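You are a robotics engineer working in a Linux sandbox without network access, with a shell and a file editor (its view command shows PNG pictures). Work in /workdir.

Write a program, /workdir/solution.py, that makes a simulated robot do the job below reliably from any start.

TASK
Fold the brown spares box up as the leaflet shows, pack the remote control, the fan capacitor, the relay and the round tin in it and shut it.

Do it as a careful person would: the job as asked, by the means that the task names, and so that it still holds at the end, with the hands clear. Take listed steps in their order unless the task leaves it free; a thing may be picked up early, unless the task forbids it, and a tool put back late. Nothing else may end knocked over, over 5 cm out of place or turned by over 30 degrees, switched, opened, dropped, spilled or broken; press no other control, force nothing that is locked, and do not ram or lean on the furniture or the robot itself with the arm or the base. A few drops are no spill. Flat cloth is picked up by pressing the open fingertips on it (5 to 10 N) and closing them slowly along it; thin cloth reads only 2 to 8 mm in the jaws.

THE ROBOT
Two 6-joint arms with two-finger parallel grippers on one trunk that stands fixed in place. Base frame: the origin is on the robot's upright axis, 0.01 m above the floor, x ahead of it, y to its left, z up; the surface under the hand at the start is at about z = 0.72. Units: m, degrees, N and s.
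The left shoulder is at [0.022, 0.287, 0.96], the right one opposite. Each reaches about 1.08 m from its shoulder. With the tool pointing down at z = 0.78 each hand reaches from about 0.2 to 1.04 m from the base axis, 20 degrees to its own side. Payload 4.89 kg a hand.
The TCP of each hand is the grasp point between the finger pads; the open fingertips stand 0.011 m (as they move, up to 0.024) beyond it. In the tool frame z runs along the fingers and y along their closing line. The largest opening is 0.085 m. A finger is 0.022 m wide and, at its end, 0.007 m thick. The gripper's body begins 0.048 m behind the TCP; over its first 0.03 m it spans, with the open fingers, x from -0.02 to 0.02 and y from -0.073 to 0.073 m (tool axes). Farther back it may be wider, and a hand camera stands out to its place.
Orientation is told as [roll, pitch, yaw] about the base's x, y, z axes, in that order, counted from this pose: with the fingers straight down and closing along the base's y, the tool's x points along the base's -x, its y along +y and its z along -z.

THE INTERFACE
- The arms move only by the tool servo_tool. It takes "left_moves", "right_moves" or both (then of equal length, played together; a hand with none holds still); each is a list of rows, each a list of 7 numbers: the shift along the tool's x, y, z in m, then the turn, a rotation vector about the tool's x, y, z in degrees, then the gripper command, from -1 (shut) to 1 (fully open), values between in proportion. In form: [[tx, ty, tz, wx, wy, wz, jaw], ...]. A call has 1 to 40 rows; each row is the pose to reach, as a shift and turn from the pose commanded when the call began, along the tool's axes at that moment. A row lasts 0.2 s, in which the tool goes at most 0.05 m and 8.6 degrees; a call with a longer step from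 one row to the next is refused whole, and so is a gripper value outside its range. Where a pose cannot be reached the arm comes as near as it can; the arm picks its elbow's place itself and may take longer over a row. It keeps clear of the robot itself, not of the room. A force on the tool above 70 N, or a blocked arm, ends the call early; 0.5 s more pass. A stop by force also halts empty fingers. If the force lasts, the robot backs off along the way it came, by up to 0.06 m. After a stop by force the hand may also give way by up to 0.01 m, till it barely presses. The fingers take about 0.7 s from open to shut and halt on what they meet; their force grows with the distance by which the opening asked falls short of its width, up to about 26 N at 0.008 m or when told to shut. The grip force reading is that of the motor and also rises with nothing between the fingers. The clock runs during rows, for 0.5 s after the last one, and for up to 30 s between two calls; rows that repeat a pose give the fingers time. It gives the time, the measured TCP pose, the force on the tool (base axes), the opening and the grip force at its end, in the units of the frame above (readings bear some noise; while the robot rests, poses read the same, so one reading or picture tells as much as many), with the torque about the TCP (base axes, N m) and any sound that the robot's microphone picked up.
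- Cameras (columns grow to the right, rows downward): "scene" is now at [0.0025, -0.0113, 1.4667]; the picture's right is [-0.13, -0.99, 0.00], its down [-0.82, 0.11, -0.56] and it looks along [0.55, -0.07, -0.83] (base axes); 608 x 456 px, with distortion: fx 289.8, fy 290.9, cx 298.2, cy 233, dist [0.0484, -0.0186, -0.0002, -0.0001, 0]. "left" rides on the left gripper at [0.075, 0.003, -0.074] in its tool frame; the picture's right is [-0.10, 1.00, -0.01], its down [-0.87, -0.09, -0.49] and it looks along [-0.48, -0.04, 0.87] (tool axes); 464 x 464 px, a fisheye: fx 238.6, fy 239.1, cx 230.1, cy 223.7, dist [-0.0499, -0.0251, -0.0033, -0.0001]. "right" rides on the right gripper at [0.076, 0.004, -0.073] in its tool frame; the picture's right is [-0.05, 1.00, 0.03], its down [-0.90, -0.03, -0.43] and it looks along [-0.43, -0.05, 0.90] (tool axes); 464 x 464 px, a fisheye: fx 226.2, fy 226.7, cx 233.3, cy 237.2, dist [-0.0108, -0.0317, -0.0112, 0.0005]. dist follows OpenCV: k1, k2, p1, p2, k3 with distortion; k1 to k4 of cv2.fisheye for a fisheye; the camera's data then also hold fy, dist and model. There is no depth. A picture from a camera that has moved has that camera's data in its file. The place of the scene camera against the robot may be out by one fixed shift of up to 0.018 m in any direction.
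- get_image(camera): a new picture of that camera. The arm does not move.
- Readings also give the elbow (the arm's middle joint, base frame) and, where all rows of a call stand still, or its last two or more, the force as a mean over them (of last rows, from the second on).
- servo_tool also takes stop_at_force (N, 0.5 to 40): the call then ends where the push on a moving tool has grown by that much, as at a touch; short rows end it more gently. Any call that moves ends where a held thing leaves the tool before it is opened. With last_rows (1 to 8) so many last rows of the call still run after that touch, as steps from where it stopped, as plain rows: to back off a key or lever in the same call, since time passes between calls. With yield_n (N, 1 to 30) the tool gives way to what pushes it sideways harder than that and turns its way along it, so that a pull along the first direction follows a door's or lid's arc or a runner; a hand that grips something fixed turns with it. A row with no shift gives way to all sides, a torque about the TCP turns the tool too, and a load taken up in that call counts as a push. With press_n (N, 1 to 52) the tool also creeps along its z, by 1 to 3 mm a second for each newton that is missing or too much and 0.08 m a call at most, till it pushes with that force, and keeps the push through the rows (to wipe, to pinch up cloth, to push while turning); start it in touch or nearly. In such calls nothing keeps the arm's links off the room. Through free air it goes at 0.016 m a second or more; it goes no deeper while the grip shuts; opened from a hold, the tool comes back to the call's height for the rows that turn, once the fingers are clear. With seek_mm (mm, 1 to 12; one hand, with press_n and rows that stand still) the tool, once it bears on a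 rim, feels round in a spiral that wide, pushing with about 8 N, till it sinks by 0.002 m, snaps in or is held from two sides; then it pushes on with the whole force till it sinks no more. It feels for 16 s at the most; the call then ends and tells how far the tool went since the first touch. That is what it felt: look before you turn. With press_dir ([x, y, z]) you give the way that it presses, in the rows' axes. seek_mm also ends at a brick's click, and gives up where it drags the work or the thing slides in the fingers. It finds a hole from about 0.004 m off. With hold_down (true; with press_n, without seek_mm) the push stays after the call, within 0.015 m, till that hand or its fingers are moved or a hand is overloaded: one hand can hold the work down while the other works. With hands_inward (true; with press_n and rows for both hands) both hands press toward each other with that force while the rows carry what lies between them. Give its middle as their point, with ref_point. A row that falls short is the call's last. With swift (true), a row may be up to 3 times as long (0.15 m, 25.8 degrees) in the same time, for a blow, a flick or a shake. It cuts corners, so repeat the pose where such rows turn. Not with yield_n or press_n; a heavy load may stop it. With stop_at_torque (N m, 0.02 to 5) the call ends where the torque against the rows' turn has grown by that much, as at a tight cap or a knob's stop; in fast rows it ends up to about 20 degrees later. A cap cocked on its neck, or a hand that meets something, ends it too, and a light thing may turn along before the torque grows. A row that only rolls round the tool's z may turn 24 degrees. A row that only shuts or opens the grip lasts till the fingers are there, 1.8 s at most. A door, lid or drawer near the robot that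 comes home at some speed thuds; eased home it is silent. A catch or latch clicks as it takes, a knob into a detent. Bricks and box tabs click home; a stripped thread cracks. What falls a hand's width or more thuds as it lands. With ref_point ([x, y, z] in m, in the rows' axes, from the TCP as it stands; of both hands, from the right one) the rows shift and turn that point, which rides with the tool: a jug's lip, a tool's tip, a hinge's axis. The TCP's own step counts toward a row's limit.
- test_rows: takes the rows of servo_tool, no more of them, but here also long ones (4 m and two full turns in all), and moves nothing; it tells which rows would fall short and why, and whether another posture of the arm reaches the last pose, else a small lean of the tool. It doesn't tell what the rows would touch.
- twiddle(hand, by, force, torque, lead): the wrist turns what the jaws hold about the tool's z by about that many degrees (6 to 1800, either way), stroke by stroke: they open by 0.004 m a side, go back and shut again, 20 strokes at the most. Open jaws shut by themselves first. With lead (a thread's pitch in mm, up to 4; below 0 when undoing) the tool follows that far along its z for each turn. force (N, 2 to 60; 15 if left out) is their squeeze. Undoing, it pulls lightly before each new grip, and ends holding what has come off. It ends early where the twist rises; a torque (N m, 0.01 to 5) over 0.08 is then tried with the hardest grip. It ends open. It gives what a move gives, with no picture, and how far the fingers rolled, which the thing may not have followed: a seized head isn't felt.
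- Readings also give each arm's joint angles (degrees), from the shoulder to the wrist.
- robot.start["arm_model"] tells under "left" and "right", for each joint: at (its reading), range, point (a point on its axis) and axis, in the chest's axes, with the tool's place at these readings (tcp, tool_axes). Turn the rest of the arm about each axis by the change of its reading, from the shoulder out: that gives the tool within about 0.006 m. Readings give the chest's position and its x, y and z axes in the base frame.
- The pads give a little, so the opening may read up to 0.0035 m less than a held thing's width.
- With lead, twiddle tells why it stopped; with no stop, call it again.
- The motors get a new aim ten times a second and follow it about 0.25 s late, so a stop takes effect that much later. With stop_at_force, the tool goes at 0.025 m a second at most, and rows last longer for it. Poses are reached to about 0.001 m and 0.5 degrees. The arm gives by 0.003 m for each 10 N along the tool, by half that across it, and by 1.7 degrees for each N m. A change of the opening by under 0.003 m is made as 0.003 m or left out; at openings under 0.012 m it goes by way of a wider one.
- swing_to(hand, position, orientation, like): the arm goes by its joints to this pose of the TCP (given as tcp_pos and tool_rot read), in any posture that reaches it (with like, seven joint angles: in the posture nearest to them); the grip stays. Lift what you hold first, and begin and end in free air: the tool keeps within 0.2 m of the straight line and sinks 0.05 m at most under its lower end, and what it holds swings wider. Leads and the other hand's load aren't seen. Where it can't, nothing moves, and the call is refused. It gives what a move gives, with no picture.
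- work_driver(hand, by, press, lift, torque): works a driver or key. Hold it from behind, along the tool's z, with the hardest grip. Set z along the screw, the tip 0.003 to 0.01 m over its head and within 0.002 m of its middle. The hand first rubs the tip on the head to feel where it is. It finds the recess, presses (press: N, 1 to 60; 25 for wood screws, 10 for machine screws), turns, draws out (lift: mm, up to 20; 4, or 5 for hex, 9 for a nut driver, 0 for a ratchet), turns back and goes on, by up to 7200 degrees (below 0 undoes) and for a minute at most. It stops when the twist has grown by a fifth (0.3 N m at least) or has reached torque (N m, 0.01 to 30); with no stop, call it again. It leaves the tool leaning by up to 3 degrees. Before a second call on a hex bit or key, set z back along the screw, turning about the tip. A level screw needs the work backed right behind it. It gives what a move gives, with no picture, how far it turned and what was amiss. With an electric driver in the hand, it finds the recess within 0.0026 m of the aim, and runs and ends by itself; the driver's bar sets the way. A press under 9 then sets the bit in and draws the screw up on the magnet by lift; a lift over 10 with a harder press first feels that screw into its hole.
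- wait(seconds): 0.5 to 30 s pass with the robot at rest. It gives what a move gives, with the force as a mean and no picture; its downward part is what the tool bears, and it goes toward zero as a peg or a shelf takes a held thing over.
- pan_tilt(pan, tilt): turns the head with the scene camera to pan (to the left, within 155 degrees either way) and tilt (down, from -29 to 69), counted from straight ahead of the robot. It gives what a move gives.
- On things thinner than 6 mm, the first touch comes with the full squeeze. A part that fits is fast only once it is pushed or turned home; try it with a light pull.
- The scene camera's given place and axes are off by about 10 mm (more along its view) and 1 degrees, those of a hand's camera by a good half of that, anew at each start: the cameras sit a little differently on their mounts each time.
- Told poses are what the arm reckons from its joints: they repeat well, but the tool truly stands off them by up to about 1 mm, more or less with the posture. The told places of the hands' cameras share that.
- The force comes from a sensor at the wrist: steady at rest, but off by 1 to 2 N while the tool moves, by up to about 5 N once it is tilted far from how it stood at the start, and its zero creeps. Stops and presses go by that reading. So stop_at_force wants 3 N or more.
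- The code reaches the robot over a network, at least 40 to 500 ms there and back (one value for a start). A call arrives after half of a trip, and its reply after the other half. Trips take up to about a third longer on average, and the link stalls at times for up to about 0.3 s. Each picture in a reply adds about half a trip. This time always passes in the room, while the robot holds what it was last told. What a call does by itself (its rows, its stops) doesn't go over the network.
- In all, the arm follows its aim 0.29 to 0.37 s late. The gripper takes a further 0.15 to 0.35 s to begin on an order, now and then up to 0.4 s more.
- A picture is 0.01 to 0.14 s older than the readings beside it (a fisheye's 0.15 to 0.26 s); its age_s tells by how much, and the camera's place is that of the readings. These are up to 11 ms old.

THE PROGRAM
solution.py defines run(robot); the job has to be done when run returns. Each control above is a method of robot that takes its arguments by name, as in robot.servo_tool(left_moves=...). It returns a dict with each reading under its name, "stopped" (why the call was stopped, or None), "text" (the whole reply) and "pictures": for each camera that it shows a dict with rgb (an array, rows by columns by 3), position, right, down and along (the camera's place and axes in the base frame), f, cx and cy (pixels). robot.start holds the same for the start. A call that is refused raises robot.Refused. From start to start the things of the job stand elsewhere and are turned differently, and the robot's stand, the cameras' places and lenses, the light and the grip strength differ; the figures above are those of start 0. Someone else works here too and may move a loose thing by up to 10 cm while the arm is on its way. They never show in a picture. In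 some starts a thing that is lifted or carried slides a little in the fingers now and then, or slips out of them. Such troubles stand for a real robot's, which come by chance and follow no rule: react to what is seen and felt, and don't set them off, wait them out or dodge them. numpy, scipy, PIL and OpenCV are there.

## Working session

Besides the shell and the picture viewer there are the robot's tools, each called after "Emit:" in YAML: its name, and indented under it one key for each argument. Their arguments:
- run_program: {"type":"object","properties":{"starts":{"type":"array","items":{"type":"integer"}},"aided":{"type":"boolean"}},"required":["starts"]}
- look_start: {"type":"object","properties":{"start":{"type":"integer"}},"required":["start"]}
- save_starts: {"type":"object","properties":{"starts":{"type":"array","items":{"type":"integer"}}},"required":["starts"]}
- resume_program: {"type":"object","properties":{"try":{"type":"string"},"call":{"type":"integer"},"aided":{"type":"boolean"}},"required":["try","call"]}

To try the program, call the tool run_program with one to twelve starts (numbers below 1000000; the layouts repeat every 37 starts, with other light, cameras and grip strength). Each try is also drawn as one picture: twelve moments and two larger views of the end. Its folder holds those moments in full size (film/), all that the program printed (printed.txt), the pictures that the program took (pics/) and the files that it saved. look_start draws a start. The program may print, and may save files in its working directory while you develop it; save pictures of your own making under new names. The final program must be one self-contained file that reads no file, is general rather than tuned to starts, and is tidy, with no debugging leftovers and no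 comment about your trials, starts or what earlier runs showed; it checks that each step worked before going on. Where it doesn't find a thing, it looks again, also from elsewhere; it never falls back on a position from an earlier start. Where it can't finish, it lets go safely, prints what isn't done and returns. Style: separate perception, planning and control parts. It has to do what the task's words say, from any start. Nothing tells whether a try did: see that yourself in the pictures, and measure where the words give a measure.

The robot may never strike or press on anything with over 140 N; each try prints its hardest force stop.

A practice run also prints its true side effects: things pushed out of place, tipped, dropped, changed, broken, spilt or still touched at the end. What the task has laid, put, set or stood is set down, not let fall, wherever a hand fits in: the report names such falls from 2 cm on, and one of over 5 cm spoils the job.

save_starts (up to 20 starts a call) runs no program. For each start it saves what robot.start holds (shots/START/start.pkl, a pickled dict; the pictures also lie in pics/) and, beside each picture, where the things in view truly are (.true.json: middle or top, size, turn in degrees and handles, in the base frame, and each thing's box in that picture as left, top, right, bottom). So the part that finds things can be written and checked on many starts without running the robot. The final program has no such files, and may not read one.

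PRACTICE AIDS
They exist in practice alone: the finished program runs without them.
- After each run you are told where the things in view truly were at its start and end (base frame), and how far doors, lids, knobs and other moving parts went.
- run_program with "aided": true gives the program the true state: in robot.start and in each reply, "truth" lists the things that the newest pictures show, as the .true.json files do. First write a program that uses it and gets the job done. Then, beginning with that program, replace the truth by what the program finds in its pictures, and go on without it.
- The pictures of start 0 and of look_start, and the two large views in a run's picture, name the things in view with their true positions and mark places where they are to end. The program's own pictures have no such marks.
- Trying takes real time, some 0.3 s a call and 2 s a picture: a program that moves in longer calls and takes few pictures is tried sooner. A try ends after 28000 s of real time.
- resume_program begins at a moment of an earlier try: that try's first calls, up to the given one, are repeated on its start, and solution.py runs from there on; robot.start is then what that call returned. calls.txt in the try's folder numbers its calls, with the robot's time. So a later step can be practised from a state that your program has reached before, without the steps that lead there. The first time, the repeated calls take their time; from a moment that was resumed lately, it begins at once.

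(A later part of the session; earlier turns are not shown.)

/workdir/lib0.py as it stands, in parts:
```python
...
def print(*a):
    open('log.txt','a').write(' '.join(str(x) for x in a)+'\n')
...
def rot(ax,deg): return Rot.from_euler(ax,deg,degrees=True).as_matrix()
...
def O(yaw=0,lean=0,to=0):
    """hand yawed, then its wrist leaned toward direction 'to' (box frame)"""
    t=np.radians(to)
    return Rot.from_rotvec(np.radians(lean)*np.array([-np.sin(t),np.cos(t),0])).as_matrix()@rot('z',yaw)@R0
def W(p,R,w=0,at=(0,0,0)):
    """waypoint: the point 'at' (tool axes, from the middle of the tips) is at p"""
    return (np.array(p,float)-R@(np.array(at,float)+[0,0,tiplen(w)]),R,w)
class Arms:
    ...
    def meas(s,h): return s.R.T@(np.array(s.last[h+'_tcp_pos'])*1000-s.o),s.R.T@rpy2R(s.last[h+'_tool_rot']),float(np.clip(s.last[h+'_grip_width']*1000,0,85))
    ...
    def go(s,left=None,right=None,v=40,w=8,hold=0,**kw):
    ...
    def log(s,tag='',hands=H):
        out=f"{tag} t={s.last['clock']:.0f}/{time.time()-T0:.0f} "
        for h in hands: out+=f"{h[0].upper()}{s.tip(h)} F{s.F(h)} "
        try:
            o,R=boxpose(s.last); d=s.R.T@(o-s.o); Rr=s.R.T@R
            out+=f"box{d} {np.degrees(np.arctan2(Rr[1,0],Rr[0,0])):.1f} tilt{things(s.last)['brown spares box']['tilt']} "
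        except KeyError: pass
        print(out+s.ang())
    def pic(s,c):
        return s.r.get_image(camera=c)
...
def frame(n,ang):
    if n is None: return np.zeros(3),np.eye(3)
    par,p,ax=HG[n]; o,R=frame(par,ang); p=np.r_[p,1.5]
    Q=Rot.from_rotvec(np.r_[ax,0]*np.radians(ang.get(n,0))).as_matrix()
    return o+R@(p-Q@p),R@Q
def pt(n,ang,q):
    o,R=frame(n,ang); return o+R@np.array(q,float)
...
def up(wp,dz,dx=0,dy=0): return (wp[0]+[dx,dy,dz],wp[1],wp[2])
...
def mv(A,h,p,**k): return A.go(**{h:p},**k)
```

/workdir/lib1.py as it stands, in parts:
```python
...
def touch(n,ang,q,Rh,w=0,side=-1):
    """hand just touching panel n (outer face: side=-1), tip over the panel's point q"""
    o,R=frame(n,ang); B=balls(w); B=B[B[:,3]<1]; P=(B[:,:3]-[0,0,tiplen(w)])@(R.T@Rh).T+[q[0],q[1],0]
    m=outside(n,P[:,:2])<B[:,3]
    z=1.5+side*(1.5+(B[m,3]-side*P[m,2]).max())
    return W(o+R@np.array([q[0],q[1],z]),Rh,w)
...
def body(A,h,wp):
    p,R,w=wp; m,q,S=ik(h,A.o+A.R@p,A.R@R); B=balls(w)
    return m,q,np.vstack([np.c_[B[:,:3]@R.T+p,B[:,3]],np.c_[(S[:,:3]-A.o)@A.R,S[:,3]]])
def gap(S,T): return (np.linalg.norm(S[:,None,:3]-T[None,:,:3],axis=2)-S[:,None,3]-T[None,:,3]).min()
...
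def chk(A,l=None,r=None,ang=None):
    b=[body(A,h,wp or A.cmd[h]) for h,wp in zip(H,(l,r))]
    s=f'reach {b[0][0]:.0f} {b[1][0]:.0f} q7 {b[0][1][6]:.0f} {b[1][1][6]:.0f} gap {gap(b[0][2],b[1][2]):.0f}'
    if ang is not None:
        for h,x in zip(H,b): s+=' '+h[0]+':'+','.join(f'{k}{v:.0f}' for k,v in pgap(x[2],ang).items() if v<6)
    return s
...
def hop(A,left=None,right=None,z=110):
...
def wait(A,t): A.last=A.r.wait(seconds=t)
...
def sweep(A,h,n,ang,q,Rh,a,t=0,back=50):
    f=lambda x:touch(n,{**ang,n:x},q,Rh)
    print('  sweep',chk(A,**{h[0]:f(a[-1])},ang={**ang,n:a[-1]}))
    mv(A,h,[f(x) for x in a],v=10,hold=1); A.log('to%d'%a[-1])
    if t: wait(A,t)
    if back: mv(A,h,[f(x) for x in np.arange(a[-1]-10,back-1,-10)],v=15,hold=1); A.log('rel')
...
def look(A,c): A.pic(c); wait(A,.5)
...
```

View /workdir/v/a.png

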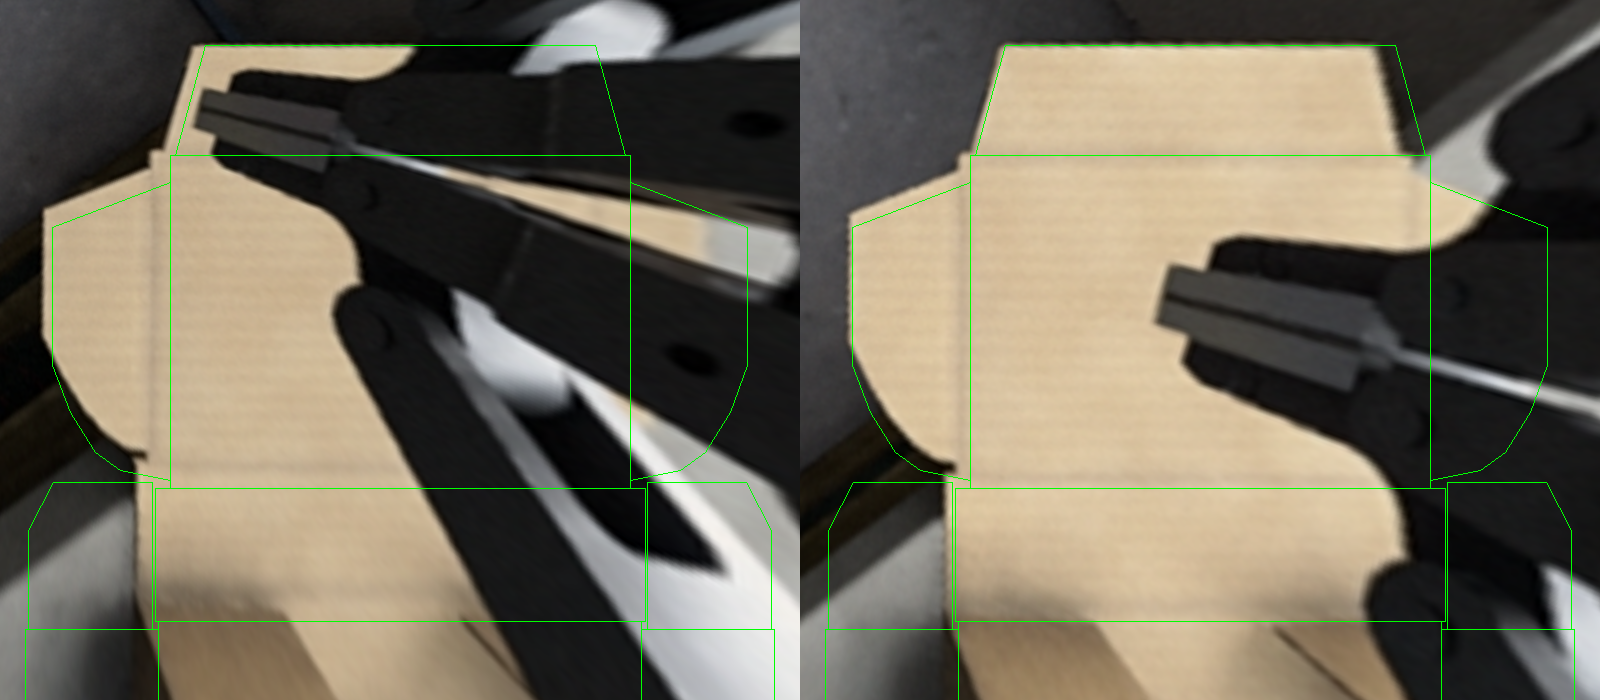

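```bash
cd /workdir && sed -i 's/\[(-90,257.9),(90,257.9),(78,302),(-78,302)\]/[(-86.5,257.9),(86.5,257.9),(74.5,302),(-74.5,302)]/; s/^WING=.*/WING=[(92,130),(110,134),(120,143),(130,160),(136.5,182),(136.5,232),(92,251)]/' lib1.py && tail -12 runs/034_start6/calls.txt; cat lib0.py lib1.py > solution.py && cat >> solution.py <<'EOF'
def run(robot):
    A=Arms(robot); h='left'; A.log('start')
    Rh=O(-15,2,0); d=rot('z',-15)@[1,0,0]; 
    g=lambda e,a,dz=0:W(pt('BW',{'BW':a},np.array([-80.5,280,1.5])+d*e)+[0,0,dz-3],Rh,at=(-11,0,0))
    mv(A,h,g(-8,0,6)); mv(A,h,[g(-3,0),g(2.5,0)],v=1.5,hold=1); A.log('edge')
    mv(A,h,[g(2.5,a,-a/2) for a in range(1,11)],hold=1); A.log('a10')
    mv(A,h,[g(2.5,a,-5) for a in range(12,25,2)],hold=1); A.log('a24')
    mv(A,h,[g(2.5,a,-5) for a in range(26,45,2)],hold=1); A.log('a44'); A.pic(h)
    mv(A,h,g(-20,44)); A.log('rel'); A.pic(h)
EOF
```

```text
128 321.4 s servo_tool
129 325.1 s servo_tool
130 325.2 s get_image
131 326.4 s wait
132 327.5 s servo_tool
133 330.4 s servo_tool
134 333.4 s servo_tool
135 335.8 s servo_tool
136 338.7 s servo_tool
137 338.8 s get_image
138 339.9 s servo_tool
139 340.0 s get_image
```

Emit:
resume_program:
  try: "034_start6"
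  call: 131
  aided: true

```text
start 6: the program ran to its end; ended at 340 s after 8 calls; force stops 0; side effects: spares box is still touched; picture: runs/035_start6/film.png
truly, at the start (base frame, m): brown spares box middle [0.706, 0.164, 0.724], turned -34.0 degrees; remote control middle [0.39, -0.173, 0.736], turned -148.0 degrees; brown spares box inside top [0.707, 0.166, 0.726], turned -34.0 degrees; fan capacitor middle [0.477, -0.215, 0.737], turned -2.0 degrees; relay middle [0.457, -0.154, 0.737], turned -102.0 degrees; round tin middle [0.471, -0.098, 0.736], turned -61.0 degrees; brown spares box left back ear middle [0.658, 0.314, 0.724], turned to 0.0 degrees (shut 90.0, open 0.0); brown spares box left side middle [0.603, 0.233, 0.724], turned to -0.0 degrees (shut 90.0, open 0.0); brown spares box left lid wing middle [0.722, 0.388, 0.724], turned to 0.0 degrees (shut 90.0, open 0.0); brown spares box back wall middle [0.761, 0.246, 0.724], turned to -0.0 degrees (shut 90.0, open 0.0); brown spares box left front ear middle [0.549, 0.152, 0.724], turned to -0.0 degrees (shut 90.0, open 0.0); brown spares box lid middle [0.813, 0.323, 0.724], turned to -0.0 degrees (shut 90.0, open 0.0); brown spares box front wall middle [0.651, 0.083, 0.724], turned to -0.0 degrees (shut 90.0, open 0.0); blue picking tray middle [0.433, -0.169, 0.729], turned -174.0 degrees; brown spares box wall top middle [0.634, 0.058, 0.724], turned to -0.0 degrees (shut 90.0, open 0.0); brown spares box lid flap middle [0.862, 0.396, 0.724], turned to 0.0 degrees (shut 90.0, open 0.0)
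truly, at the end (base frame, m): brown spares box middle [0.714, 0.165, 0.724], turned 10.0 degrees; remote control middle [0.39, -0.173, 0.736], turned -148.0 degrees; brown spares box inside top [0.713, 0.167, 0.726], turned 10.0 degrees; fan capacitor middle [0.477, -0.215, 0.737], turned -2.0 degrees; relay middle [0.457, -0.154, 0.737], turned -102.0 degrees; round tin middle [0.471, -0.098, 0.736], turned -61.0 degrees; brown spares box inner wall middle [0.725, 0.102, 0.751], turned to 91.5 degrees (shut 90.0, open 0.0); brown spares box front wall middle [0.726, 0.094, 0.751], turned to 89.5 degrees (shut 90.0, open 0.0); brown spares box wall top middle [0.725, 0.098, 0.777], turned to 87.7 degrees (shut 90.0, open 0.0); brown spares box left side middle [0.618, 0.149, 0.751], turned to 89.2 degrees (shut 90.0, open 0.0); brown spares box left back ear middle [0.636, 0.22, 0.751], turned to 92.5 degrees (shut 90.0, open 0.0); brown spares box right side middle [0.809, 0.181, 0.751], turned to 89.2 degrees (shut 90.0, open 0.0); brown spares box right back ear middle [0.769, 0.242, 0.751], turned to 92.8 degrees (shut 90.0, open 0.0); brown spares box back wall middle [0.697, 0.262, 0.724], turned to 0.1 degrees (shut 90.0, open 0.0); brown spares box left lid wing middle [0.571, 0.338, 0.724], turned to 0.0 degrees (shut 90.0, open 0.0); brown spares box lid middle [0.682, 0.354, 0.724], turned to -0.1 degrees (shut 90.0, open 0.0)
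truly, parts that move: brown spares box left back ear turns from 90 (shut) to 0 (open) degrees: 0 at the start, -0.8 to 159.3 on the way, 92.5 at the end; brown spares box left side turns from 90 (shut) to 0 (open) degrees: -0 at the start, -0 to 89.2 on the way, 89.2 at the end; brown spares box left lid wing turns from 90 (shut) to 0 (open) degrees: 0 at the start, 0 to 0 on the way, 0 at the end; brown spares box back wall turns from 90 (shut) to 0 (open) degrees: -0 at the start, -0.1 to 0.1 on the way, 0.1 at the end; brown spares box left front ear turns from 90 (shut) to 0 (open) degrees: -0 at the start, -0 to -0 on the way, -0 at the end; brown spares box lid turns from 90 (shut) to 0 (open) degrees: -0 at the start, -0.1 to 0.4 on the way, -0.1 at the end; brown spares box front wall turns from 90 (shut) to 0 (open) degrees: -0 at the start, -0 to 89.5 on the way, 89.5 at the end; brown spares box wall top turns from 90 (shut) to 0 (open) degrees: -0 at the start, -0 to 89.5 on the way, 87.7 at the end
```

```bash
cd /workdir && ./L 1 250
```

```text
runs/035_start6
start t=326/98 L[-103.4  284.9   58.6] F[-0.1  0.2  0.2] R[-1.4  5.4  8.3] F[-1.9 -1.4 16.5] box[0. 0. 0.] 0.0 tilt0 LS=89.2 RS=89.2 RFE=89.6 FW=89.5 WT=87.7 IW=91.5 LBE=92.5 RBE=92.8
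edge t=330/106 L[-89.6 282.8  -1.3] F[-3.2  2.6 -0.3] R[-0.5  5.1  8.2] F[-0.1 -1.2 15.8] box[ 0.4 -0.1  0. ] -0.6 tilt0 LS=89.2 RS=89.2 RFE=89.6 FW=89.5 WT=87.7 IW=91.5 LBE=92.5 RBE=92.8
a10 t=333/113 L[-88.7 279.6  29.8] F[-2.8  2.  -0.4] R[-0.3  5.1  8.2] F[ 0.9 -1.4 15.5] box[ 1.  -0.5  0. ] -0.9 tilt0 LS=89.2 RS=89.2 RFE=89.6 FW=89.5 WT=87.7 IW=91.5 LBE=92.5 RBE=92.8
a24 t=336/117 L[-88.6 264.7  78.5] F[ 0.   0.1 -0.3] R[-0.3  5.1  8.2] F[ 1.  -1.4 15.8] box[ 0.9 -0.4  0. ] -0.8 tilt0 LS=89.2 RS=89.2 RFE=89.6 FW=89.5 WT=87.7 IW=91.5 LBE=92.5 RBE=92.8
a44 t=339/122 L[-88.9 223.6 138.1] F[-0.5  0.4 -0.2] R[-0.4  5.1  8.2] F[ 1.2 -0.9 15.9] box[ 0.9 -0.4  0. ] -0.8 tilt0 LS=89.2 RS=89.2 RFE=89.6 FW=89.5 WT=87.7 IW=91.5 LBE=92.5 RBE=92.8
rel t=340/125 L[-110.   227.7  147.5] F[ 0.4  0.  -0.7] R[-0.4  5.1  8.2] F[ 1.1 -1.  15.7] box[ 0.9 -0.4  0. ] -0.8 tilt0 LS=89.2 RS=89.2 RFE=89.6 FW=89.5 WT=87.7 IW=91.5 LBE=92.5 RBE=92.8
```

```bash
cd /workdir && head -4 runs/034_start6/calls.txt; cat >> lib1.py <<'EOF'
def about(wp,c,ax,deg):
    Q=Rot.from_rotvec(np.array(ax,float)*np.radians(deg)).as_matrix(); c=np.array(c,float)
    return (c+Q@(wp[0]-c),Q@wp[1],wp[2])
def jaw(wp,w): return (wp[0],wp[1],w)
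def inframe(n,ang,wp):
    o,R=frame(n,ang); return (o+R@wp[0],R@wp[1],wp[2])
EOF
cat lib0.py lib1.py > solution.py && cat >> solution.py <<'EOF'
def run(robot):
    A=Arms(robot); A.o[2]=723; A.cmd={h:A.meas(h) for h in H}; h='left'; A.log('start')
    G=jaw(A.cmd['right'],0); A.cmd['right']=G
    mv(A,'right',up(G,-8),v=2,hold=1); A.log('press')
    for n,sx in (('RBE',1),('LBE',-1)):
        Rh=O(-90,15,100); ang={'LS':89.2,'RS':89.2}; q=(sx*126,110)
        hop(A,left=touch(n,{**ang,n:-15},q,Rh))
        sweep(A,h,n,ang,q,Rh,range(0,41,10),0,0)
        sweep(A,h,n,ang,q,Rh,range(45,156,10),3,65)
    Rh=O(180,55,180); g=lambda x,a,dz=0:W(pt('BW',{'BW':a},(x,272,0))+[0,0,dz],Rh,at=(11,0,0))
    hop(A,left=g(-130,0,110),z=130); look(A,h)
    A.go(right=[G,about(G,(0,-73,0),(1,0,0),8)],left=g(-130,0,110),w=2,hold=1); A.log('tilt')
    mv(A,h,g(-115,0,21)); mv(A,h,g(-66,0,21),v=10,hold=1); A.log('under')
    A.go(right=[G,up(G,-8)],w=2,v=3,hold=1); A.log('level')
    f=lambda a:touch('FL',{'BW':a},(-58,272),Rh)
    for a0 in (10,40,70):
        mv(A,h,[f(a) for a in range(a0,a0+30,4)],v=15,hold=1); A.log('a%d'%(a0+28))
    wait(A,5)
    mv(A,h,[f(a) for a in range(95,39,-5)],v=20,hold=1); A.log('rel')
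    mv(A,h,up(A.cmd[h],0,-100)); A.log('away'); A.pic(h); A.pic('scene')
EOF
```

```text
1 2.9 s servo_tool
2 4.1 s servo_tool
3 6.8 s servo_tool
4 8.2 s servo_tool
```

Emit:
resume_program:
  try: "034_start6"
  call: 112
  aided: true

```text
start 6: the program crashed; ended at 325 s after 19 calls; force stops 0; side effects: spares box front is still touched; spares box inner is still touched; spares box flap is still touched; picture: runs/036_start6/film.png
truly, at the start (base frame, m): brown spares box middle [0.706, 0.164, 0.724], turned -34.0 degrees; remote control middle [0.39, -0.173, 0.736], turned -148.0 degrees; brown spares box inside top [0.707, 0.166, 0.726], turned -34.0 degrees; fan capacitor middle [0.477, -0.215, 0.737], turned -2.0 degrees; relay middle [0.457, -0.154, 0.737], turned -102.0 degrees; round tin middle [0.471, -0.098, 0.736], turned -61.0 degrees; brown spares box left back ear middle [0.658, 0.314, 0.724], turned to 0.0 degrees (shut 90.0, open 0.0); brown spares box left side middle [0.603, 0.233, 0.724], turned to -0.0 degrees (shut 90.0, open 0.0); brown spares box left lid wing middle [0.722, 0.388, 0.724], turned to 0.0 degrees (shut 90.0, open 0.0); brown spares box back wall middle [0.761, 0.246, 0.724], turned to -0.0 degrees (shut 90.0, open 0.0); brown spares box left front ear middle [0.549, 0.152, 0.724], turned to -0.0 degrees (shut 90.0, open 0.0); brown spares box lid middle [0.813, 0.323, 0.724], turned to -0.0 degrees (shut 90.0, open 0.0); brown spares box front wall middle [0.651, 0.083, 0.724], turned to -0.0 degrees (shut 90.0, open 0.0); blue picking tray middle [0.433, -0.169, 0.729], turned -174.0 degrees; brown spares box wall top middle [0.634, 0.058, 0.724], turned to -0.0 degrees (shut 90.0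, open 0.0); brown spares box lid flap middle [0.862, 0.396, 0.724], turned to 0.0 degrees (shut 90.0, open 0.0)
truly, at the end (base frame, m): brown spares box middle [0.715, 0.167, 0.726], turned 9.0 degrees; remote control middle [0.39, -0.173, 0.736], turned -148.0 degrees; brown spares box inside top [0.715, 0.169, 0.727], turned 9.0 degrees; fan capacitor middle [0.477, -0.215, 0.737], turned -2.0 degrees; relay middle [0.457, -0.154, 0.737], turned -102.0 degrees; round tin middle [0.471, -0.098, 0.736], turned -61.0 degrees; brown spares box inner wall middle [0.725, 0.103, 0.751], turned to 91.6 degrees (shut 90.0, open 0.0); brown spares box front wall middle [0.726, 0.096, 0.751], turned to 90.4 degrees (shut 90.0, open 0.0); brown spares box wall top middle [0.725, 0.099, 0.777], turned to 89.0 degrees (shut 90.0, open 0.0); brown spares box right front ear middle [0.792, 0.109, 0.751], turned to 89.9 degrees (shut 90.0, open 0.0); brown spares box left lid wing middle [0.576, 0.333, 0.774], turned to 0.4 degrees (shut 90.0, open 0.0); brown spares box lid flap middle [0.676, 0.426, 0.811], turned to 0.0 degrees (shut 90.0, open 0.0); brown spares box right side middle [0.811, 0.181, 0.753], turned to 89.2 degrees (shut 90.0, open 0.0); brown spares box left side middle [0.619, 0.152, 0.753], turned to 89.2 degrees (shut 90.0, open 0.0); brown spares box lid middle [0.688, 0.347, 0.772], turned to 10.9 degrees (shut 90.0, open 0.0); brown spares box left back ear middle [0.638, 0.223, 0.755], turned to 91.0 degrees (shut 90.0, open 0.0)
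truly, parts that move: brown spares box left back ear turns from 90 (shut) to 0 (open) degrees: 0 at the start, -0.8 to 158.8 on the way, 91 at the end; brown spares box left side turns from 90 (shut) to 0 (open) degrees: -0 at the start, -0 to 89.2 on the way, 89.2 at the end; brown spares box left lid wing turns from 90 (shut) to 0 (open) degrees: 0 at the start, 0 to 5.7 on the way, 0.4 at the end; brown spares box back wall turns from 90 (shut) to 0 (open) degrees: -0 at the start, -0.1 to -0 on the way, -0 at the end; brown spares box left front ear turns from 90 (shut) to 0 (open) degrees: -0 at the start, -0 to -0 on the way, -0 at the end; brown spares box lid turns from 90 (shut) to 0 (open) degrees: -0 at the start, -0.2 to 10.9 on the way, 10.9 at the end; brown spares box front wall turns from 90 (shut) to 0 (open) degrees: -0 at the start, -0 to 90.4 on the way, 90.4 at the end; brown spares box wall top turns from 90 (shut) to 0 (open) degrees: -0 at the start, -0 to 89.5 on the way, 89 at the end
Traceback (most recent call last):
  File "solution.py", line 233, in run
    mv(A,h,[f(a) for a in range(a0,a0+30,4)],v=15,hold=1); A.log('a%d'%(a0+28))
    ~~^^^^^^^^^^^^^^^^^^^^^^^^^^^^^^^^^^^^^^^^^^^^^^^^^^^
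  File "solution.py", line 107, in mv
    def mv(A,h,p,**k): return A.go(**{h:p},**k)
                              ~~~~^^^^^^^^^^^^^
  File "solution.py", line 70, in go
    if 'out of reach' in s.last['text'] or (s.last['stopped'] and 'stop_at_force' not in kw and 'held thing' not in s.last['text']): s.log('ABORT'); raise RuntimeError('abort')
                                                                                                                                                     ^^^^^^^^^^^^^^^^^^^^^^^^^^^
RuntimeError: abort
```

```bash
cd /workdir && ./L 1 250; ./P 3 1
```

```text
runs/036_start6
start t=271/11 L[  0.2 211.3 120.1] F[-0.9 -0.6  0.1] R[  0.6 -68.7  16.2] F[ 0.2 -0.4 -0.5] box[0.  0.  0.8] 0.0 tilt0 LS=89.2 RS=89.2 RFE=89.6 FW=89.5 WT=89.2 IW=91.3 LID=0.4
press t=273/14 L[ -0.2 211.3 119.6] F[-0.8 -0.5 -0.2] R[  1.8 -68.2  14.3] F[ 0.7 -1.4 11.6] box[ 1.1  0.6 -0.2] 0.0 tilt0 LS=89.2 RS=89.2 RFE=89.6 FW=89.9 WT=89.2 IW=91.4
  hop gap 132 reach 196 83 q7 -85 -161 gap 132 l: r:None5,FW-3,WT-3,IW-3
  sweep reach 236 83 q7 -85 -161 gap 123 l:RBE0 r:None5,FW5
to40 t=279/25 L[ 79.4 109.2  31. ] F[ 0.2  0.4 -0.2] R[  1.6 -67.9  14. ] F[ 0.3 -1.1  9.8] box[ 0.9  0.7 -0.2] 0.5 tilt0 LS=89.2 RS=89.2 RFE=89.6 FW=89.9 WT=89.2 IW=91.4 RBE=42.2 RW=0.2
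  sweep reach 223 83 q7 -79 -161 gap 49 l:RBE-0 r:None5,FW5
to155 t=282/32 L[68.3 34.9 31.2] F[-1.6  0.3 -0.3] R[  1.6 -67.9  13.9] F[ 1.3 -0.7 10.3] box[ 1.   0.8 -0.2] 0.1 tilt0 LS=89.2 RS=89.2 RFE=89.6 FW=89.8 WT=89.2 IW=91.4 RBE=158.0 RW=0.2
rel t=289/45 L[64.1 98.7 31.4] F[-1.5 -0.5 -0.1] R[  1.8 -67.9  13.9] F[ 1.2 -0.6  9.9] box[ 1.2  0.8 -0.2] 0.0 tilt0 LS=89.2 RS=89.2 RFE=89.6 FW=89.8 WT=89.2 IW=91.4 RBE=90.6 RW=0.2
  hop gap 97 reach 427 83 q7 -83 -161 gap 137 l: r:None5,FW-3,WT-3,IW-3
  sweep reach 391 83 q7 -84 -161 gap 125 l:LBE-0 r:None5,FW5
to40 t=295/58 L[-80.3 108.6  30.8] F[-2.2  0.4  0.2] R[  2.  -68.   13.7] F[ 0.8  0.4 11.2] box[ 1.6  0.7 -0.2] -0.0 tilt0 LS=89.2 RS=89.2 RFE=89.6 FW=89.7 WT=89.2 IW=91.4 LBE=39.7
  sweep reach 351 83 q7 -76 -161 gap 52 l:LBE-0 r:None5,FW5
to155 t=298/66 L[-68.8  35.7  30.8] F[0.5 0.6 0.6] R[  1.6 -68.4  12.8] F[ 3.2 -1.1  6.8] box[-0.2  0.  -0.2] 0.5 tilt0 LS=89.2 RS=89.2 RFE=89.6 FW=89.9 WT=89.2 IW=91.4 LBE=158.6 RBE=90.5
rel t=304/80 L[-65.1  97.6  31.1] F[-0.1 -0.6  0.8] R[  1.8 -68.1  12.3] F[ 0.9 -0.8  5.4] box[ 0.7  0.7 -0.2] 0.4 tilt0 LS=89.2 RS=89.2 RFE=89.6 FW=89.8 WT=89.2 IW=91.4 LBE=91.1
  hop gap 108 reach 639 83 q7 174 -161 gap 297 l: r:None5,FW-3,WT-3,IW-3
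tilt t=316/106 L[-136.9  271.7  100.2] F[-0.7 -1.3  1.9] R[  1.2 -70.6  16.8] F[ 1.  -0.2 -1. ] box[-0.3 -0.7 13.8] 0.5 tilt8 LS=89.2 RS=89.2 RFE=89.6 FW=89.5 WT=89.2 IW=91.4 LBE=91.0 RBE=90.5
under t=320/112 L[-73.4 273.3  12. ] F[-5.7  4.6  2.1] R[  3.1 -74.   16.7] F[ 5.2 -5.7 -0.8] box[ 4.3 -4.2 13.5] -1.7 tilt7 LS=89.2 RS=89.2 RFE=89.6 FW=89.5 WT=89.2 IW=91.4 LBE=91.0 LID=-0.2 LW=1.0
level t=322/116 L[-73.3 272.5  11.9] F[-3.7  2.2  1.7] R[  2.4 -69.4  11.9] F[ 2.5 -3.4  5.4] box[ 4.  -0.6  0.2] -1.9 tilt0 LS=89.2 RS=89.2 RFE=89.6 FW=90.0 WT=89.1 IW=91.4 LBE=91.0 LID=7.4 LW=5.7
   !! ['left hand out of reach, approached as far as the arm can: row 8 (row 8: joint 6 at its end (1 is at the shoulder); short by 0.016 m and 1.0 degrees)']
ABORT t=324/120 L[-59.7 266.9  61.6] F[-1.4 -0.4  0.7] R[  1.7 -67.8  11.9] F[ 2.7 -1.7  3.2] box[3.1 1.3 1.5] -1.2 tilt1 LS=89.2 RS=89.2 RFE=89.9 FW=90.4 WT=89.0 IW=91.6 LBE=91.0 LID=10.9 LW=0.4
```

View /workdir/v/a.png

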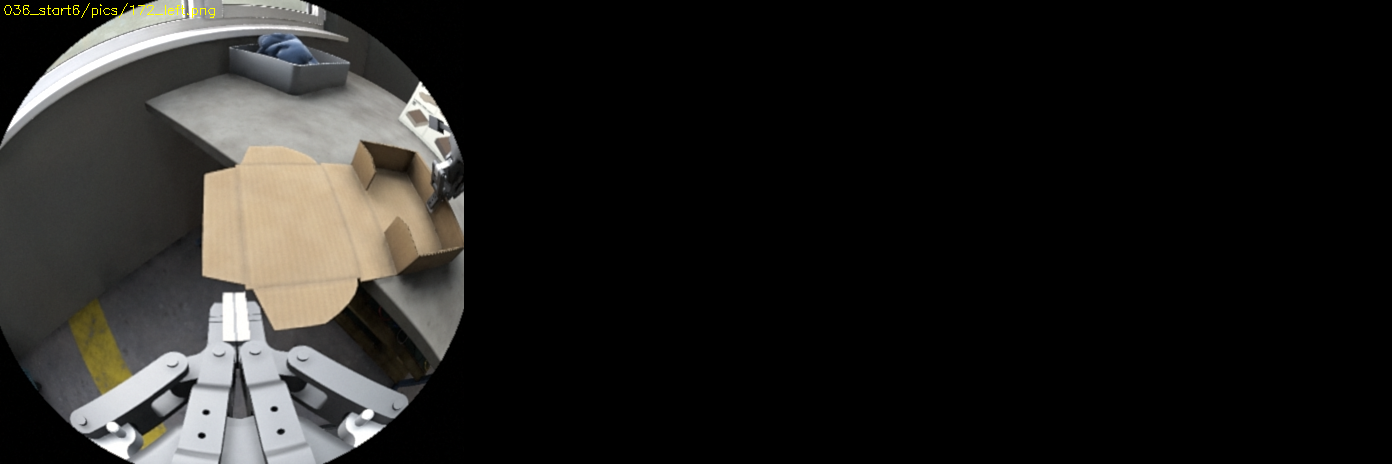

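```bash
cd /workdir && tail -9 runs/036_start6/calls.txt; cat lib0.py lib1.py > solution.py && cat >> solution.py <<'EOF'
def run(robot):
    A=Arms(robot); A.o[2]=723; A.cmd={h:A.meas(h) for h in H}; h='left'; A.log('start')
    G=jaw(A.cmd['right'],0); A.cmd['right']=up(G,-2)
    Rh=O(-175,50,165); f=lambda a:touch('FL',{'BW':a},(-58,276),Rh); print(chk(A,f(0)),chk(A,f(95)))
    hop(A,left=up(f(0),100,-60),z=130); look(A,h)
    A.go(right=[G,about(G,(0,-73,0),(1,0,0),8)],w=2,hold=1); A.log('tilt')
    mv(A,h,up(f(0),44,-40)); mv(A,h,up(f(0),44),v=10,hold=1); A.log('under')
    A.go(right=[G,up(G,-14)],w=2,v=3,hold=1); A.log('level')
    for a0 in (10,40,70):
        mv(A,h,[f(a) for a in range(a0+4,a0+30,4)],v=15,hold=1); A.log('a%d'%(a0+28))
    wait(A,5)
    mv(A,h,[f(a) for a in range(95,39,-5)],v=20,hold=1); A.log('rel')
    mv(A,h,up(A.cmd[h],0,-100)); A.log('away'); A.pic(h); A.pic('scene')
EOF
```

```text
123 304.5 s servo_tool
124 313.1 s servo_tool
125 313.2 s get_image
126 314.4 s wait
127 316.3 s servo_tool
128 317.7 s servo_tool
129 319.6 s servo_tool
130 322.0 s servo_tool
131 324.3 s servo_tool
```

Emit:
resume_program:
  try: "036_start6"
  call: 123
  aided: true

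```text
start 6: the program crashed; ended at 319 s after 6 calls; force stops 0; side effects: spares box front is still touched; spares box inner is still touched; picture: runs/037_start6/film.png
truly, at the start (base frame, m): brown spares box middle [0.706, 0.164, 0.724], turned -34.0 degrees; remote control middle [0.39, -0.173, 0.736], turned -148.0 degrees; brown spares box inside top [0.707, 0.166, 0.726], turned -34.0 degrees; fan capacitor middle [0.477, -0.215, 0.737], turned -2.0 degrees; relay middle [0.457, -0.154, 0.737], turned -102.0 degrees; round tin middle [0.471, -0.098, 0.736], turned -61.0 degrees; brown spares box left back ear middle [0.658, 0.314, 0.724], turned to 0.0 degrees (shut 90.0, open 0.0); brown spares box left side middle [0.603, 0.233, 0.724], turned to -0.0 degrees (shut 90.0, open 0.0); brown spares box left lid wing middle [0.722, 0.388, 0.724], turned to 0.0 degrees (shut 90.0, open 0.0); brown spares box back wall middle [0.761, 0.246, 0.724], turned to -0.0 degrees (shut 90.0, open 0.0); brown spares box left front ear middle [0.549, 0.152, 0.724], turned to -0.0 degrees (shut 90.0, open 0.0); brown spares box lid middle [0.813, 0.323, 0.724], turned to -0.0 degrees (shut 90.0, open 0.0); brown spares box front wall middle [0.651, 0.083, 0.724], turned to -0.0 degrees (shut 90.0, open 0.0); blue picking tray middle [0.433, -0.169, 0.729], turned -174.0 degrees; brown spares box wall top middle [0.634, 0.058, 0.724], turned to -0.0 degrees (shut 90.0, open 0.0); brown spares box lid flap middle [0.862, 0.396, 0.724], turned to 0.0 degrees (shut 90.0, open 0.0)
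truly, at the end (base frame, m): brown spares box middle [0.713, 0.165, 0.734], turned 10.0 degrees; remote control middle [0.39, -0.173, 0.736], turned -148.0 degrees; brown spares box inside top [0.712, 0.166, 0.736], turned 10.0 degrees; fan capacitor middle [0.477, -0.215, 0.737], turned -2.0 degrees; relay middle [0.457, -0.154, 0.737], turned -102.0 degrees; round tin middle [0.471, -0.098, 0.736], turned -61.0 degrees; brown spares box inner wall middle [0.725, 0.098, 0.752], turned to 91.4 degrees (shut 90.0, open 0.0); brown spares box front wall middle [0.726, 0.091, 0.751], turned to 89.5 degrees (shut 90.0, open 0.0); brown spares box wall top middle [0.726, 0.091, 0.778], turned to 89.1 degrees (shut 90.0, open 0.0); brown spares box right front ear middle [0.792, 0.107, 0.751], turned to 89.6 degrees (shut 90.0, open 0.0); brown spares box left lid wing middle [0.568, 0.335, 0.759], turned to 0.0 degrees (shut 90.0, open 0.0); brown spares box lid flap middle [0.663, 0.438, 0.767], turned to 0.0 degrees (shut 90.0, open 0.0); brown spares box right side middle [0.809, 0.179, 0.76], turned to 89.2 degrees (shut 90.0, open 0.0); brown spares box left side middle [0.618, 0.144, 0.761], turned to 89.2 degrees (shut 90.0, open 0.0); brown spares box lid middle [0.679, 0.352, 0.757], turned to -0.1 degrees (shut 90.0, open 0.0); brown spares box left back ear middle [0.635, 0.215, 0.771], turned to 91.0 degrees (shut 90.0, open 0.0)
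truly, parts that move: brown spares box left back ear turns from 90 (shut) to 0 (open) degrees: 0 at the start, -0.8 to 158.8 on the way, 91 at the end; brown spares box left side turns from 90 (shut) to 0 (open) degrees: -0 at the start, -0 to 89.2 on the way, 89.2 at the end; brown spares box left lid wing turns from 90 (shut) to 0 (open) degrees: 0 at the start, 0 to 0 on the way, 0 at the end; brown spares box back wall turns from 90 (shut) to 0 (open) degrees: -0 at the start, -0.1 to -0 on the way, -0 at the end; brown spares box left front ear turns from 90 (shut) to 0 (open) degrees: -0 at the start, -0 to -0 on the way, -0 at the end; brown spares box lid turns from 90 (shut) to 0 (open) degrees: -0 at the start, -0.1 to 0.4 on the way, -0.1 at the end; brown spares box front wall turns from 90 (shut) to 0 (open) degrees: -0 at the start, -0 to 89.9 on the way, 89.5 at the end; brown spares box wall top turns from 90 (shut) to 0 (open) degrees: -0 at the start, -0 to 89.5 on the way, 89.1 at the end
Traceback (most recent call last):
  File "solution.py", line 223, in run
    mv(A,h,up(f(0),44,-40)); mv(A,h,up(f(0),44),v=10,hold=1); A.log('under')
                             ~~^^^^^^^^^^^^^^^^^^^^^^^^^^^^^
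  File "solution.py", line 107, in mv
    def mv(A,h,p,**k): return A.go(**{h:p},**k)
                              ~~~~^^^^^^^^^^^^^
  File "solution.py", line 70, in go
    if 'out of reach' in s.last['text'] or (s.last['stopped'] and 'stop_at_force' not in kw and 'held thing' not in s.last['text']): s.log('ABORT'); raise RuntimeError('abort')
                                                                                                                                                     ^^^^^^^^^^^^^^^^^^^^^^^^^^^
RuntimeError: abort
```

```bash
cd /workdir && ./L 1 250; ./P 3 1
```

```text
runs/037_start6
start t=304/84 L[-65.3  97.4  31.1] F[-0.1 -0.6  0.8] R[  0.4 -68.8  12.3] F[ 0.9 -0.8  5.4] box[ 0.   0.  -0.2] 0.0 tilt0 LS=89.2 RS=89.2 RFE=89.6 FW=89.8 WT=89.2 IW=91.4 LBE=91.1
reach 517 87 q7 178 -161 gap 271 reach 474 87 q7 -158 -161 gap 81
  hop gap 107 reach 625 87 q7 175 -161 gap 297 l: r:FW-3,WT-4,IW-4
tilt t=316/109 L[-117.4  276.6   66.1] F[-1.8 -0.8  2.3] R[  0.3 -70.9  12.9] F[2.4 0.5 2.9] box[ 0.  -1.3  9.8] -0.1 tilt8 LS=89.2 RS=89.2 RFE=89.6 FW=89.5 WT=89.1 IW=91.4 LBE=91.0 RBE=90.5
   !! ['left hand out of reach, approached as far as the arm can: row 1 (row 1: joint 6 at its end (1 is at the shoulder); short by 0.011 m and 1.0 degrees)']
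ABORT t=319/113 L[-98.5 278.3   9.7] F[-0.4 -1.6  2.1] R[ -0.  -71.1  12.9] F[0.8 0.1 3.2] box[-0.2 -1.3  9.8] -0.2 tilt8 LS=89.2 RS=89.2 RFE=89.6 FW=89.5 WT=89.1 IW=91.4 LBE=91.0
```

View /workdir/v/a.png

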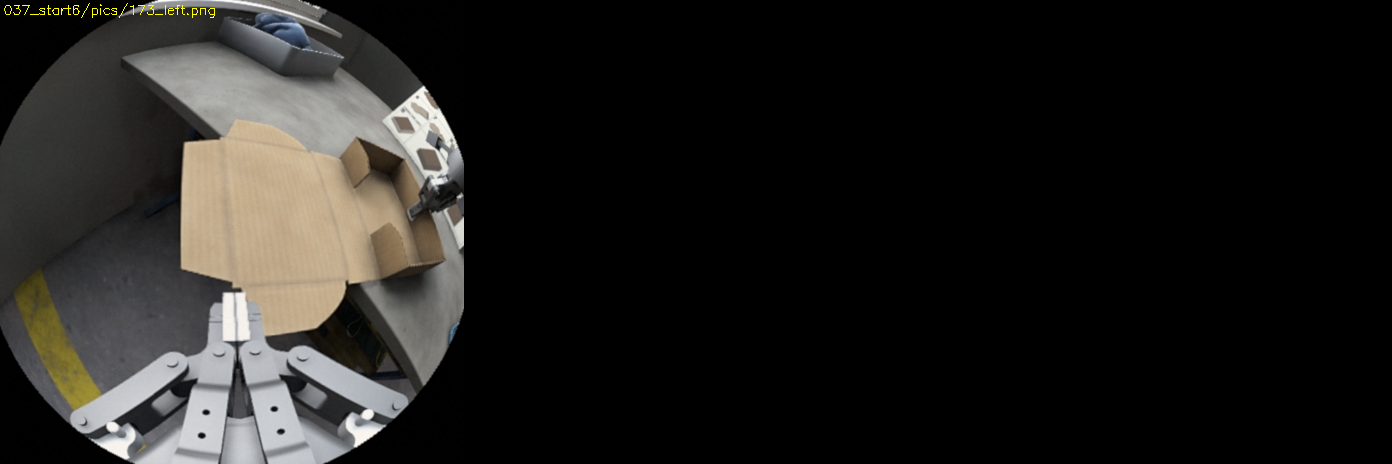

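```bash
cd /workdir && cat > dry.py <<'EOF'
import sys,builtins
src=open('solution.py').read(); exec(src); print=builtins.print
class Arms(Arms):
    def __init__(s,r):
        s.o=np.array([713.,165,723]); s.R=rot('z',10); s.m=[]
        s.cmd={'left':eval(sys.argv[1]),'right':eval(sys.argv[2]) if len(sys.argv)>2 else W((0,-68,13),O(180),9)}
        s.last={h+'_finger_force':0 for h in H}
    def meas(s,h): return s.cmd[h]
    def go(s,left=None,right=None,**k):
        P={h:([p] if isinstance(p,tuple) else list(p)) for h,p in zip(H,(left,right)) if p is not None}
        for i in range(max(len(p) for p in P.values())):
            for h in P: s.cmd[h]=P[h][min(i,len(P[h])-1)]
            b=[body(s,h,s.cmd[h]) for h in H]; s.m.append((b[0][0],b[1][0],b[0][1][6],b[1][1][6],gap(b[0][2],b[1][2]),min((x[2][:,2]-x[2][:,3]).min() for x in b)))
    def log(s,t='',hands=0):
        if not s.m: return
        m=np.array(s.m); s.m=[]; print(t,'reach',m[:,:2].min(0).round(),'q7L %.0f..%.0f q7R %.0f..%.0f gap %.0f zmin %.0f'%(m[:,2].min(),m[:,2].max(),m[:,3].min(),m[:,3].max(),m[:,4].min(),m[:,5].min()))
    def pic(s,c): pass
def wait(A,t): pass
def now(A): return {}
def rebase(A): pass
run(None)
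EOF
cat lib0.py lib1.py > solution.py && cat >> solution.py <<'EOF'
def run(robot):
    A=Arms(robot); A.o[2]=723; A.cmd={h:A.meas(h) for h in H}; h='left'; A.log('start')
    G=jaw(A.cmd['right'],0); A.cmd['right']=up(G,-2)
    Rh=O(-160,52,165); f=lambda a:touch('FL',{'BW':a},(-66,276),Rh); print(chk(A,f(0)),chk(A,f(95)))
    hop(A,left=up(f(0),100,-60),z=130); look(A,h)
    A.go(right=[G,about(G,(0,-73,0),(1,0,0),8)],w=2,hold=1); A.log('tilt')
    mv(A,h,up(f(0),40,-40)); mv(A,h,up(f(0),40),v=10,hold=1); A.log('under')
    A.go(right=[G,up(G,-14)],w=2,v=3,hold=1); A.log('level')
    for a0 in (10,40,70):
        mv(A,h,[f(a) for a in range(a0+4,a0+30,4)],v=15,hold=1); A.log('a%d'%(a0+28))
    wait(A,5)
    mv(A,h,[f(a) for a in range(95,39,-5)],v=20,hold=1); A.log('rel')
    mv(A,h,up(A.cmd[h],0,-100)); A.log('away'); A.pic(h); A.pic('scene')
EOF
python3 dry.py "W((-65,97,31),O(-90,15,100))"
```

```text
reach 524 84 q7 -167 -161 gap 275 reach 486 84 q7 -143 -161 gap 88
  hop gap 106 reach 635 84 q7 -170 -161 gap 301 l: r:
tilt reach [359.  84.] q7L -170..-82 q7R -164..-161 gap 106 zmin 11
under reach [546. 102.] q7L -169..-167 q7R -164..-164 gap 284 zmin 3
level reach [546.  84.] q7L -167..-167 q7R -161..-161 gap 270 zmin -1
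a38 reach [553.  84.] q7L -167..-162 q7R -161..-161 gap 250 zmin -1
a68 reach [539.  84.] q7L -161..-152 q7R -161..-161 gap 176 zmin -1
a98 reach [479.  84.] q7L -150..-143 q7R -161..-161 gap 79 zmin -1
rel reach [486.  84.] q7L -162..-143 q7R -161..-161 gap 89 zmin -1
away reach [682.  84.] q7L -166..-166 q7R -161..-161 gap 288 zmin -1
```

Emit:
resume_program:
  try: "036_start6"
  call: 123
  aided: true

```text
start 6: the program crashed; ended at 338 s after 13 calls; force stops 0; side effects: spares box front is still touched; spares box inner is still touched; picture: runs/038_start6/film.png
truly, at the start (base frame, m): brown spares box middle [0.706, 0.164, 0.724], turned -34.0 degrees; remote control middle [0.39, -0.173, 0.736], turned -148.0 degrees; brown spares box inside top [0.707, 0.166, 0.726], turned -34.0 degrees; fan capacitor middle [0.477, -0.215, 0.737], turned -2.0 degrees; relay middle [0.457, -0.154, 0.737], turned -102.0 degrees; round tin middle [0.471, -0.098, 0.736], turned -61.0 degrees; brown spares box left back ear middle [0.658, 0.314, 0.724], turned to 0.0 degrees (shut 90.0, open 0.0); brown spares box left side middle [0.603, 0.233, 0.724], turned to -0.0 degrees (shut 90.0, open 0.0); brown spares box left lid wing middle [0.722, 0.388, 0.724], turned to 0.0 degrees (shut 90.0, open 0.0); brown spares box back wall middle [0.761, 0.246, 0.724], turned to -0.0 degrees (shut 90.0, open 0.0); brown spares box left front ear middle [0.549, 0.152, 0.724], turned to -0.0 degrees (shut 90.0, open 0.0); brown spares box lid middle [0.813, 0.323, 0.724], turned to -0.0 degrees (shut 90.0, open 0.0); brown spares box front wall middle [0.651, 0.083, 0.724], turned to -0.0 degrees (shut 90.0, open 0.0); blue picking tray middle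 [0.433, -0.169, 0.729], turned -174.0 degrees; brown spares box wall top middle [0.634, 0.058, 0.724], turned to -0.0 degrees (shut 90.0, open 0.0); brown spares box lid flap middle [0.862, 0.396, 0.724], turned to 0.0 degrees (shut 90.0, open 0.0)
truly, at the end (base frame, m): brown spares box middle [0.714, 0.167, 0.724], turned 10.0 degrees; remote control middle [0.39, -0.173, 0.736], turned -148.0 degrees; brown spares box inside top [0.714, 0.169, 0.726], turned 10.0 degrees; fan capacitor middle [0.477, -0.215, 0.737], turned -2.0 degrees; relay middle [0.457, -0.154, 0.737], turned -102.0 degrees; round tin middle [0.471, -0.098, 0.736], turned -61.0 degrees; brown spares box inner wall middle [0.725, 0.103, 0.751], turned to 91.4 degrees (shut 90.0, open 0.0); brown spares box front wall middle [0.727, 0.097, 0.751], turned to 89.8 degrees (shut 90.0, open 0.0); brown spares box wall top middle [0.726, 0.1, 0.777], turned to 89.2 degrees (shut 90.0, open 0.0); brown spares box right front ear middle [0.793, 0.112, 0.751], turned to 89.6 degrees (shut 90.0, open 0.0); brown spares box left lid wing middle [0.575, 0.307, 0.807], turned to 0.0 degrees (shut 90.0, open 0.0); brown spares box right side middle [0.809, 0.184, 0.751], turned to 89.2 degrees (shut 90.0, open 0.0); brown spares box left side middle [0.619, 0.15, 0.751], turned to 89.2 degrees (shut 90.0, open 0.0); brown spares box right back ear middle [0.769, 0.246, 0.751], turned to 90.5 degrees (shut 90.0, open 0.0); brown spares box left back ear middle [0.636, 0.222, 0.751], turned to 91.0 degrees (shut 90.0, open 0.0); brown spares box back wall middle [0.698, 0.257, 0.742], turned to 42.2 degrees (shut 90.0, open 0.0)
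truly, parts that move: brown spares box left back ear turns from 90 (shut) to 0 (open) degrees: 0 at the start, 0 to 91.1 on the way, 91 at the end; brown spares box left side turns from 90 (shut) to 0 (open) degrees: -0 at the start, -0 to 89.2 on the way, 89.2 at the end; brown spares box left lid wing turns from 90 (shut) to 0 (open) degrees: 0 at the start, 0 to 0 on the way, 0 at the end; brown spares box back wall turns from 90 (shut) to 0 (open) degrees: -0 at the start, -0 to 90.5 on the way, 42.2 at the end; brown spares box left front ear turns from 90 (shut) to 0 (open) degrees: -0 at the start, -0 to -0 on the way, -0 at the end; brown spares box lid turns from 90 (shut) to 0 (open) degrees: -0 at the start, -0.1 to 12.5 on the way, 0.4 at the end; brown spares box front wall turns from 90 (shut) to 0 (open) degrees: -0 at the start, -0 to 90.4 on the way, 89.8 at the end; brown spares box wall top turns from 90 (shut) to 0 (open) degrees: -0 at the start, -0 to 89.2 on the way, 89.2 at the end
Traceback (most recent call last):
  File "solution.py", line 229, in run
    mv(A,h,up(A.cmd[h],0,-100)); A.log('away'); A.pic(h); A.pic('scene')
    ~~^^^^^^^^^^^^^^^^^^^^^^^^^
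  File "solution.py", line 107, in mv
    def mv(A,h,p,**k): return A.go(**{h:p},**k)
                              ~~~~^^^^^^^^^^^^^
  File "solution.py", line 70, in go
    if 'out of reach' in s.last['text'] or (s.last['stopped'] and 'stop_at_force' not in kw and 'held thing' not in s.last['text']): s.log('ABORT'); raise RuntimeError('abort')
                                                                                                                                                     ^^^^^^^^^^^^^^^^^^^^^^^^^^^
RuntimeError: abort
```

```bash
cd /workdir && ./L 1 250; ./P 3 1; tail -3 runs/038*/calls.txt
```

```text
runs/038_start6
start t=304/6 L[-65.3  97.4  31.1] F[-0.1 -0.6  0.8] R[  0.4 -68.8  12.3] F[ 0.9 -0.8  5.4] box[ 0.   0.  -0.2] 0.0 tilt0 LS=89.2 RS=89.2 RFE=89.6 FW=89.8 WT=89.2 IW=91.4 LBE=91.1
reach 526 87 q7 -167 -161 gap 275 reach 486 87 q7 -143 -161 gap 87
  hop gap 107 reach 637 87 q7 -170 -161 gap 301 l: r:FW-3,WT-4,IW-4
tilt t=312/22 L[-125.8  276.8   72.2] F[-0.7 -1.2  2.2] R[  0.7 -70.8  12.7] F[2.2 1.4 2.6] box[ 0.1 -0.8  9.8] 0.2 tilt8 LS=89.2 RS=89.2 RFE=89.6 FW=89.5 WT=89.2 IW=91.4 LBE=91.0 RBE=90.5
under t=315/27 L[-65.1 276.5  12.3] F[-1.6 -0.9  1.7] R[  0.3 -71.   12.8] F[0.5 0.3 3.1] box[-0.7 -1.   9.8] 0.1 tilt8 LS=89.2 RS=89.2 RFE=89.6 FW=89.5 WT=89.2 IW=91.4 LBE=91.0
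level t=317/32 L[-65.5 276.6  12.6] F[-1.1 -0.6  1.1] R[  0.6 -69.   11.9] F[-5.9 -5.2 26. ] box[ 0.3 -0.1 -0.2] -0.3 tilt0 LS=89.2 RS=89.2 RFE=89.6 FW=90.0 WT=89.2 IW=91.4 RBE=90.5 LID=5.5
a38 t=322/41 L[-65.7 244.3 112.8] F[-1.9  0.2  1.3] R[  1.3 -68.6  11.4] F[-2.6 -3.5 27. ] box[1.1 0.3 0.8] -0.3 tilt1 LS=89.2 RS=89.2 RFE=89.9 FW=90.3 WT=89.2 IW=91.4 RBE=90.5 LID=12.5 FL=1.4
a68 t=325/49 L[-64.6 158.2 187.1] F[-0.6 -0.3  0.7] R[  1.5 -68.4  11. ] F[-0.5 -2.9 23. ] box[1.2 0.5 0.8] -0.2 tilt1 LS=89.2 RS=89.2 RFE=89.9 FW=90.4 WT=89.2 IW=91.4 RBE=90.5 LID=11.6 FL=1.5
a98 t=328/54 L[-65.6  55.7 205.7] F[-0.8 -0.1  1.8] R[  1.7 -68.3  10.8] F[ 0.8 -2.  24. ] box[1.5 0.5 0.5] -0.2 tilt1 LS=89.2 RS=89.2 RFE=89.8 FW=90.3 WT=89.2 IW=91.4 BW=89.6 LID=10.2 FL=1.5
rel t=337/71 L[-65.2 239.9 118.8] F[-0.6 -1.4  2.3] R[  1.7 -68.3   9.8] F[ 2.4 -1.3 21.8] box[ 1.4  0.5 -0.2] -0.1 tilt0 LS=89.2 RS=89.2 RFE=89.6 FW=89.8 WT=89.2 IW=91.4 RBE=90.5 LID=0.4 FL=1.4
   !! ["left hand out of reach, approached as far as the arm can: row 3 (row 3: the arm would meet the robot's body; short by 0.01 m and 0.0 degrees)"]
ABORT t=338/73 L[-154.8  240.3  118.3] F[-0.3 -1.   2.3] R[  1.6 -68.1   9.6] F[ 1.6 -1.6 23. ] box[ 1.5  0.5 -0.2] -0.2 tilt0 LS=89.2 RS=89.2 RFE=89.6 FW=89.8 WT=89.2 IW=91.4 LBE=91.0 RBE=90.5 BW=42.2
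134 333.4 s wait
135 336.9 s servo_tool
136 338.3 s servo_tool
```

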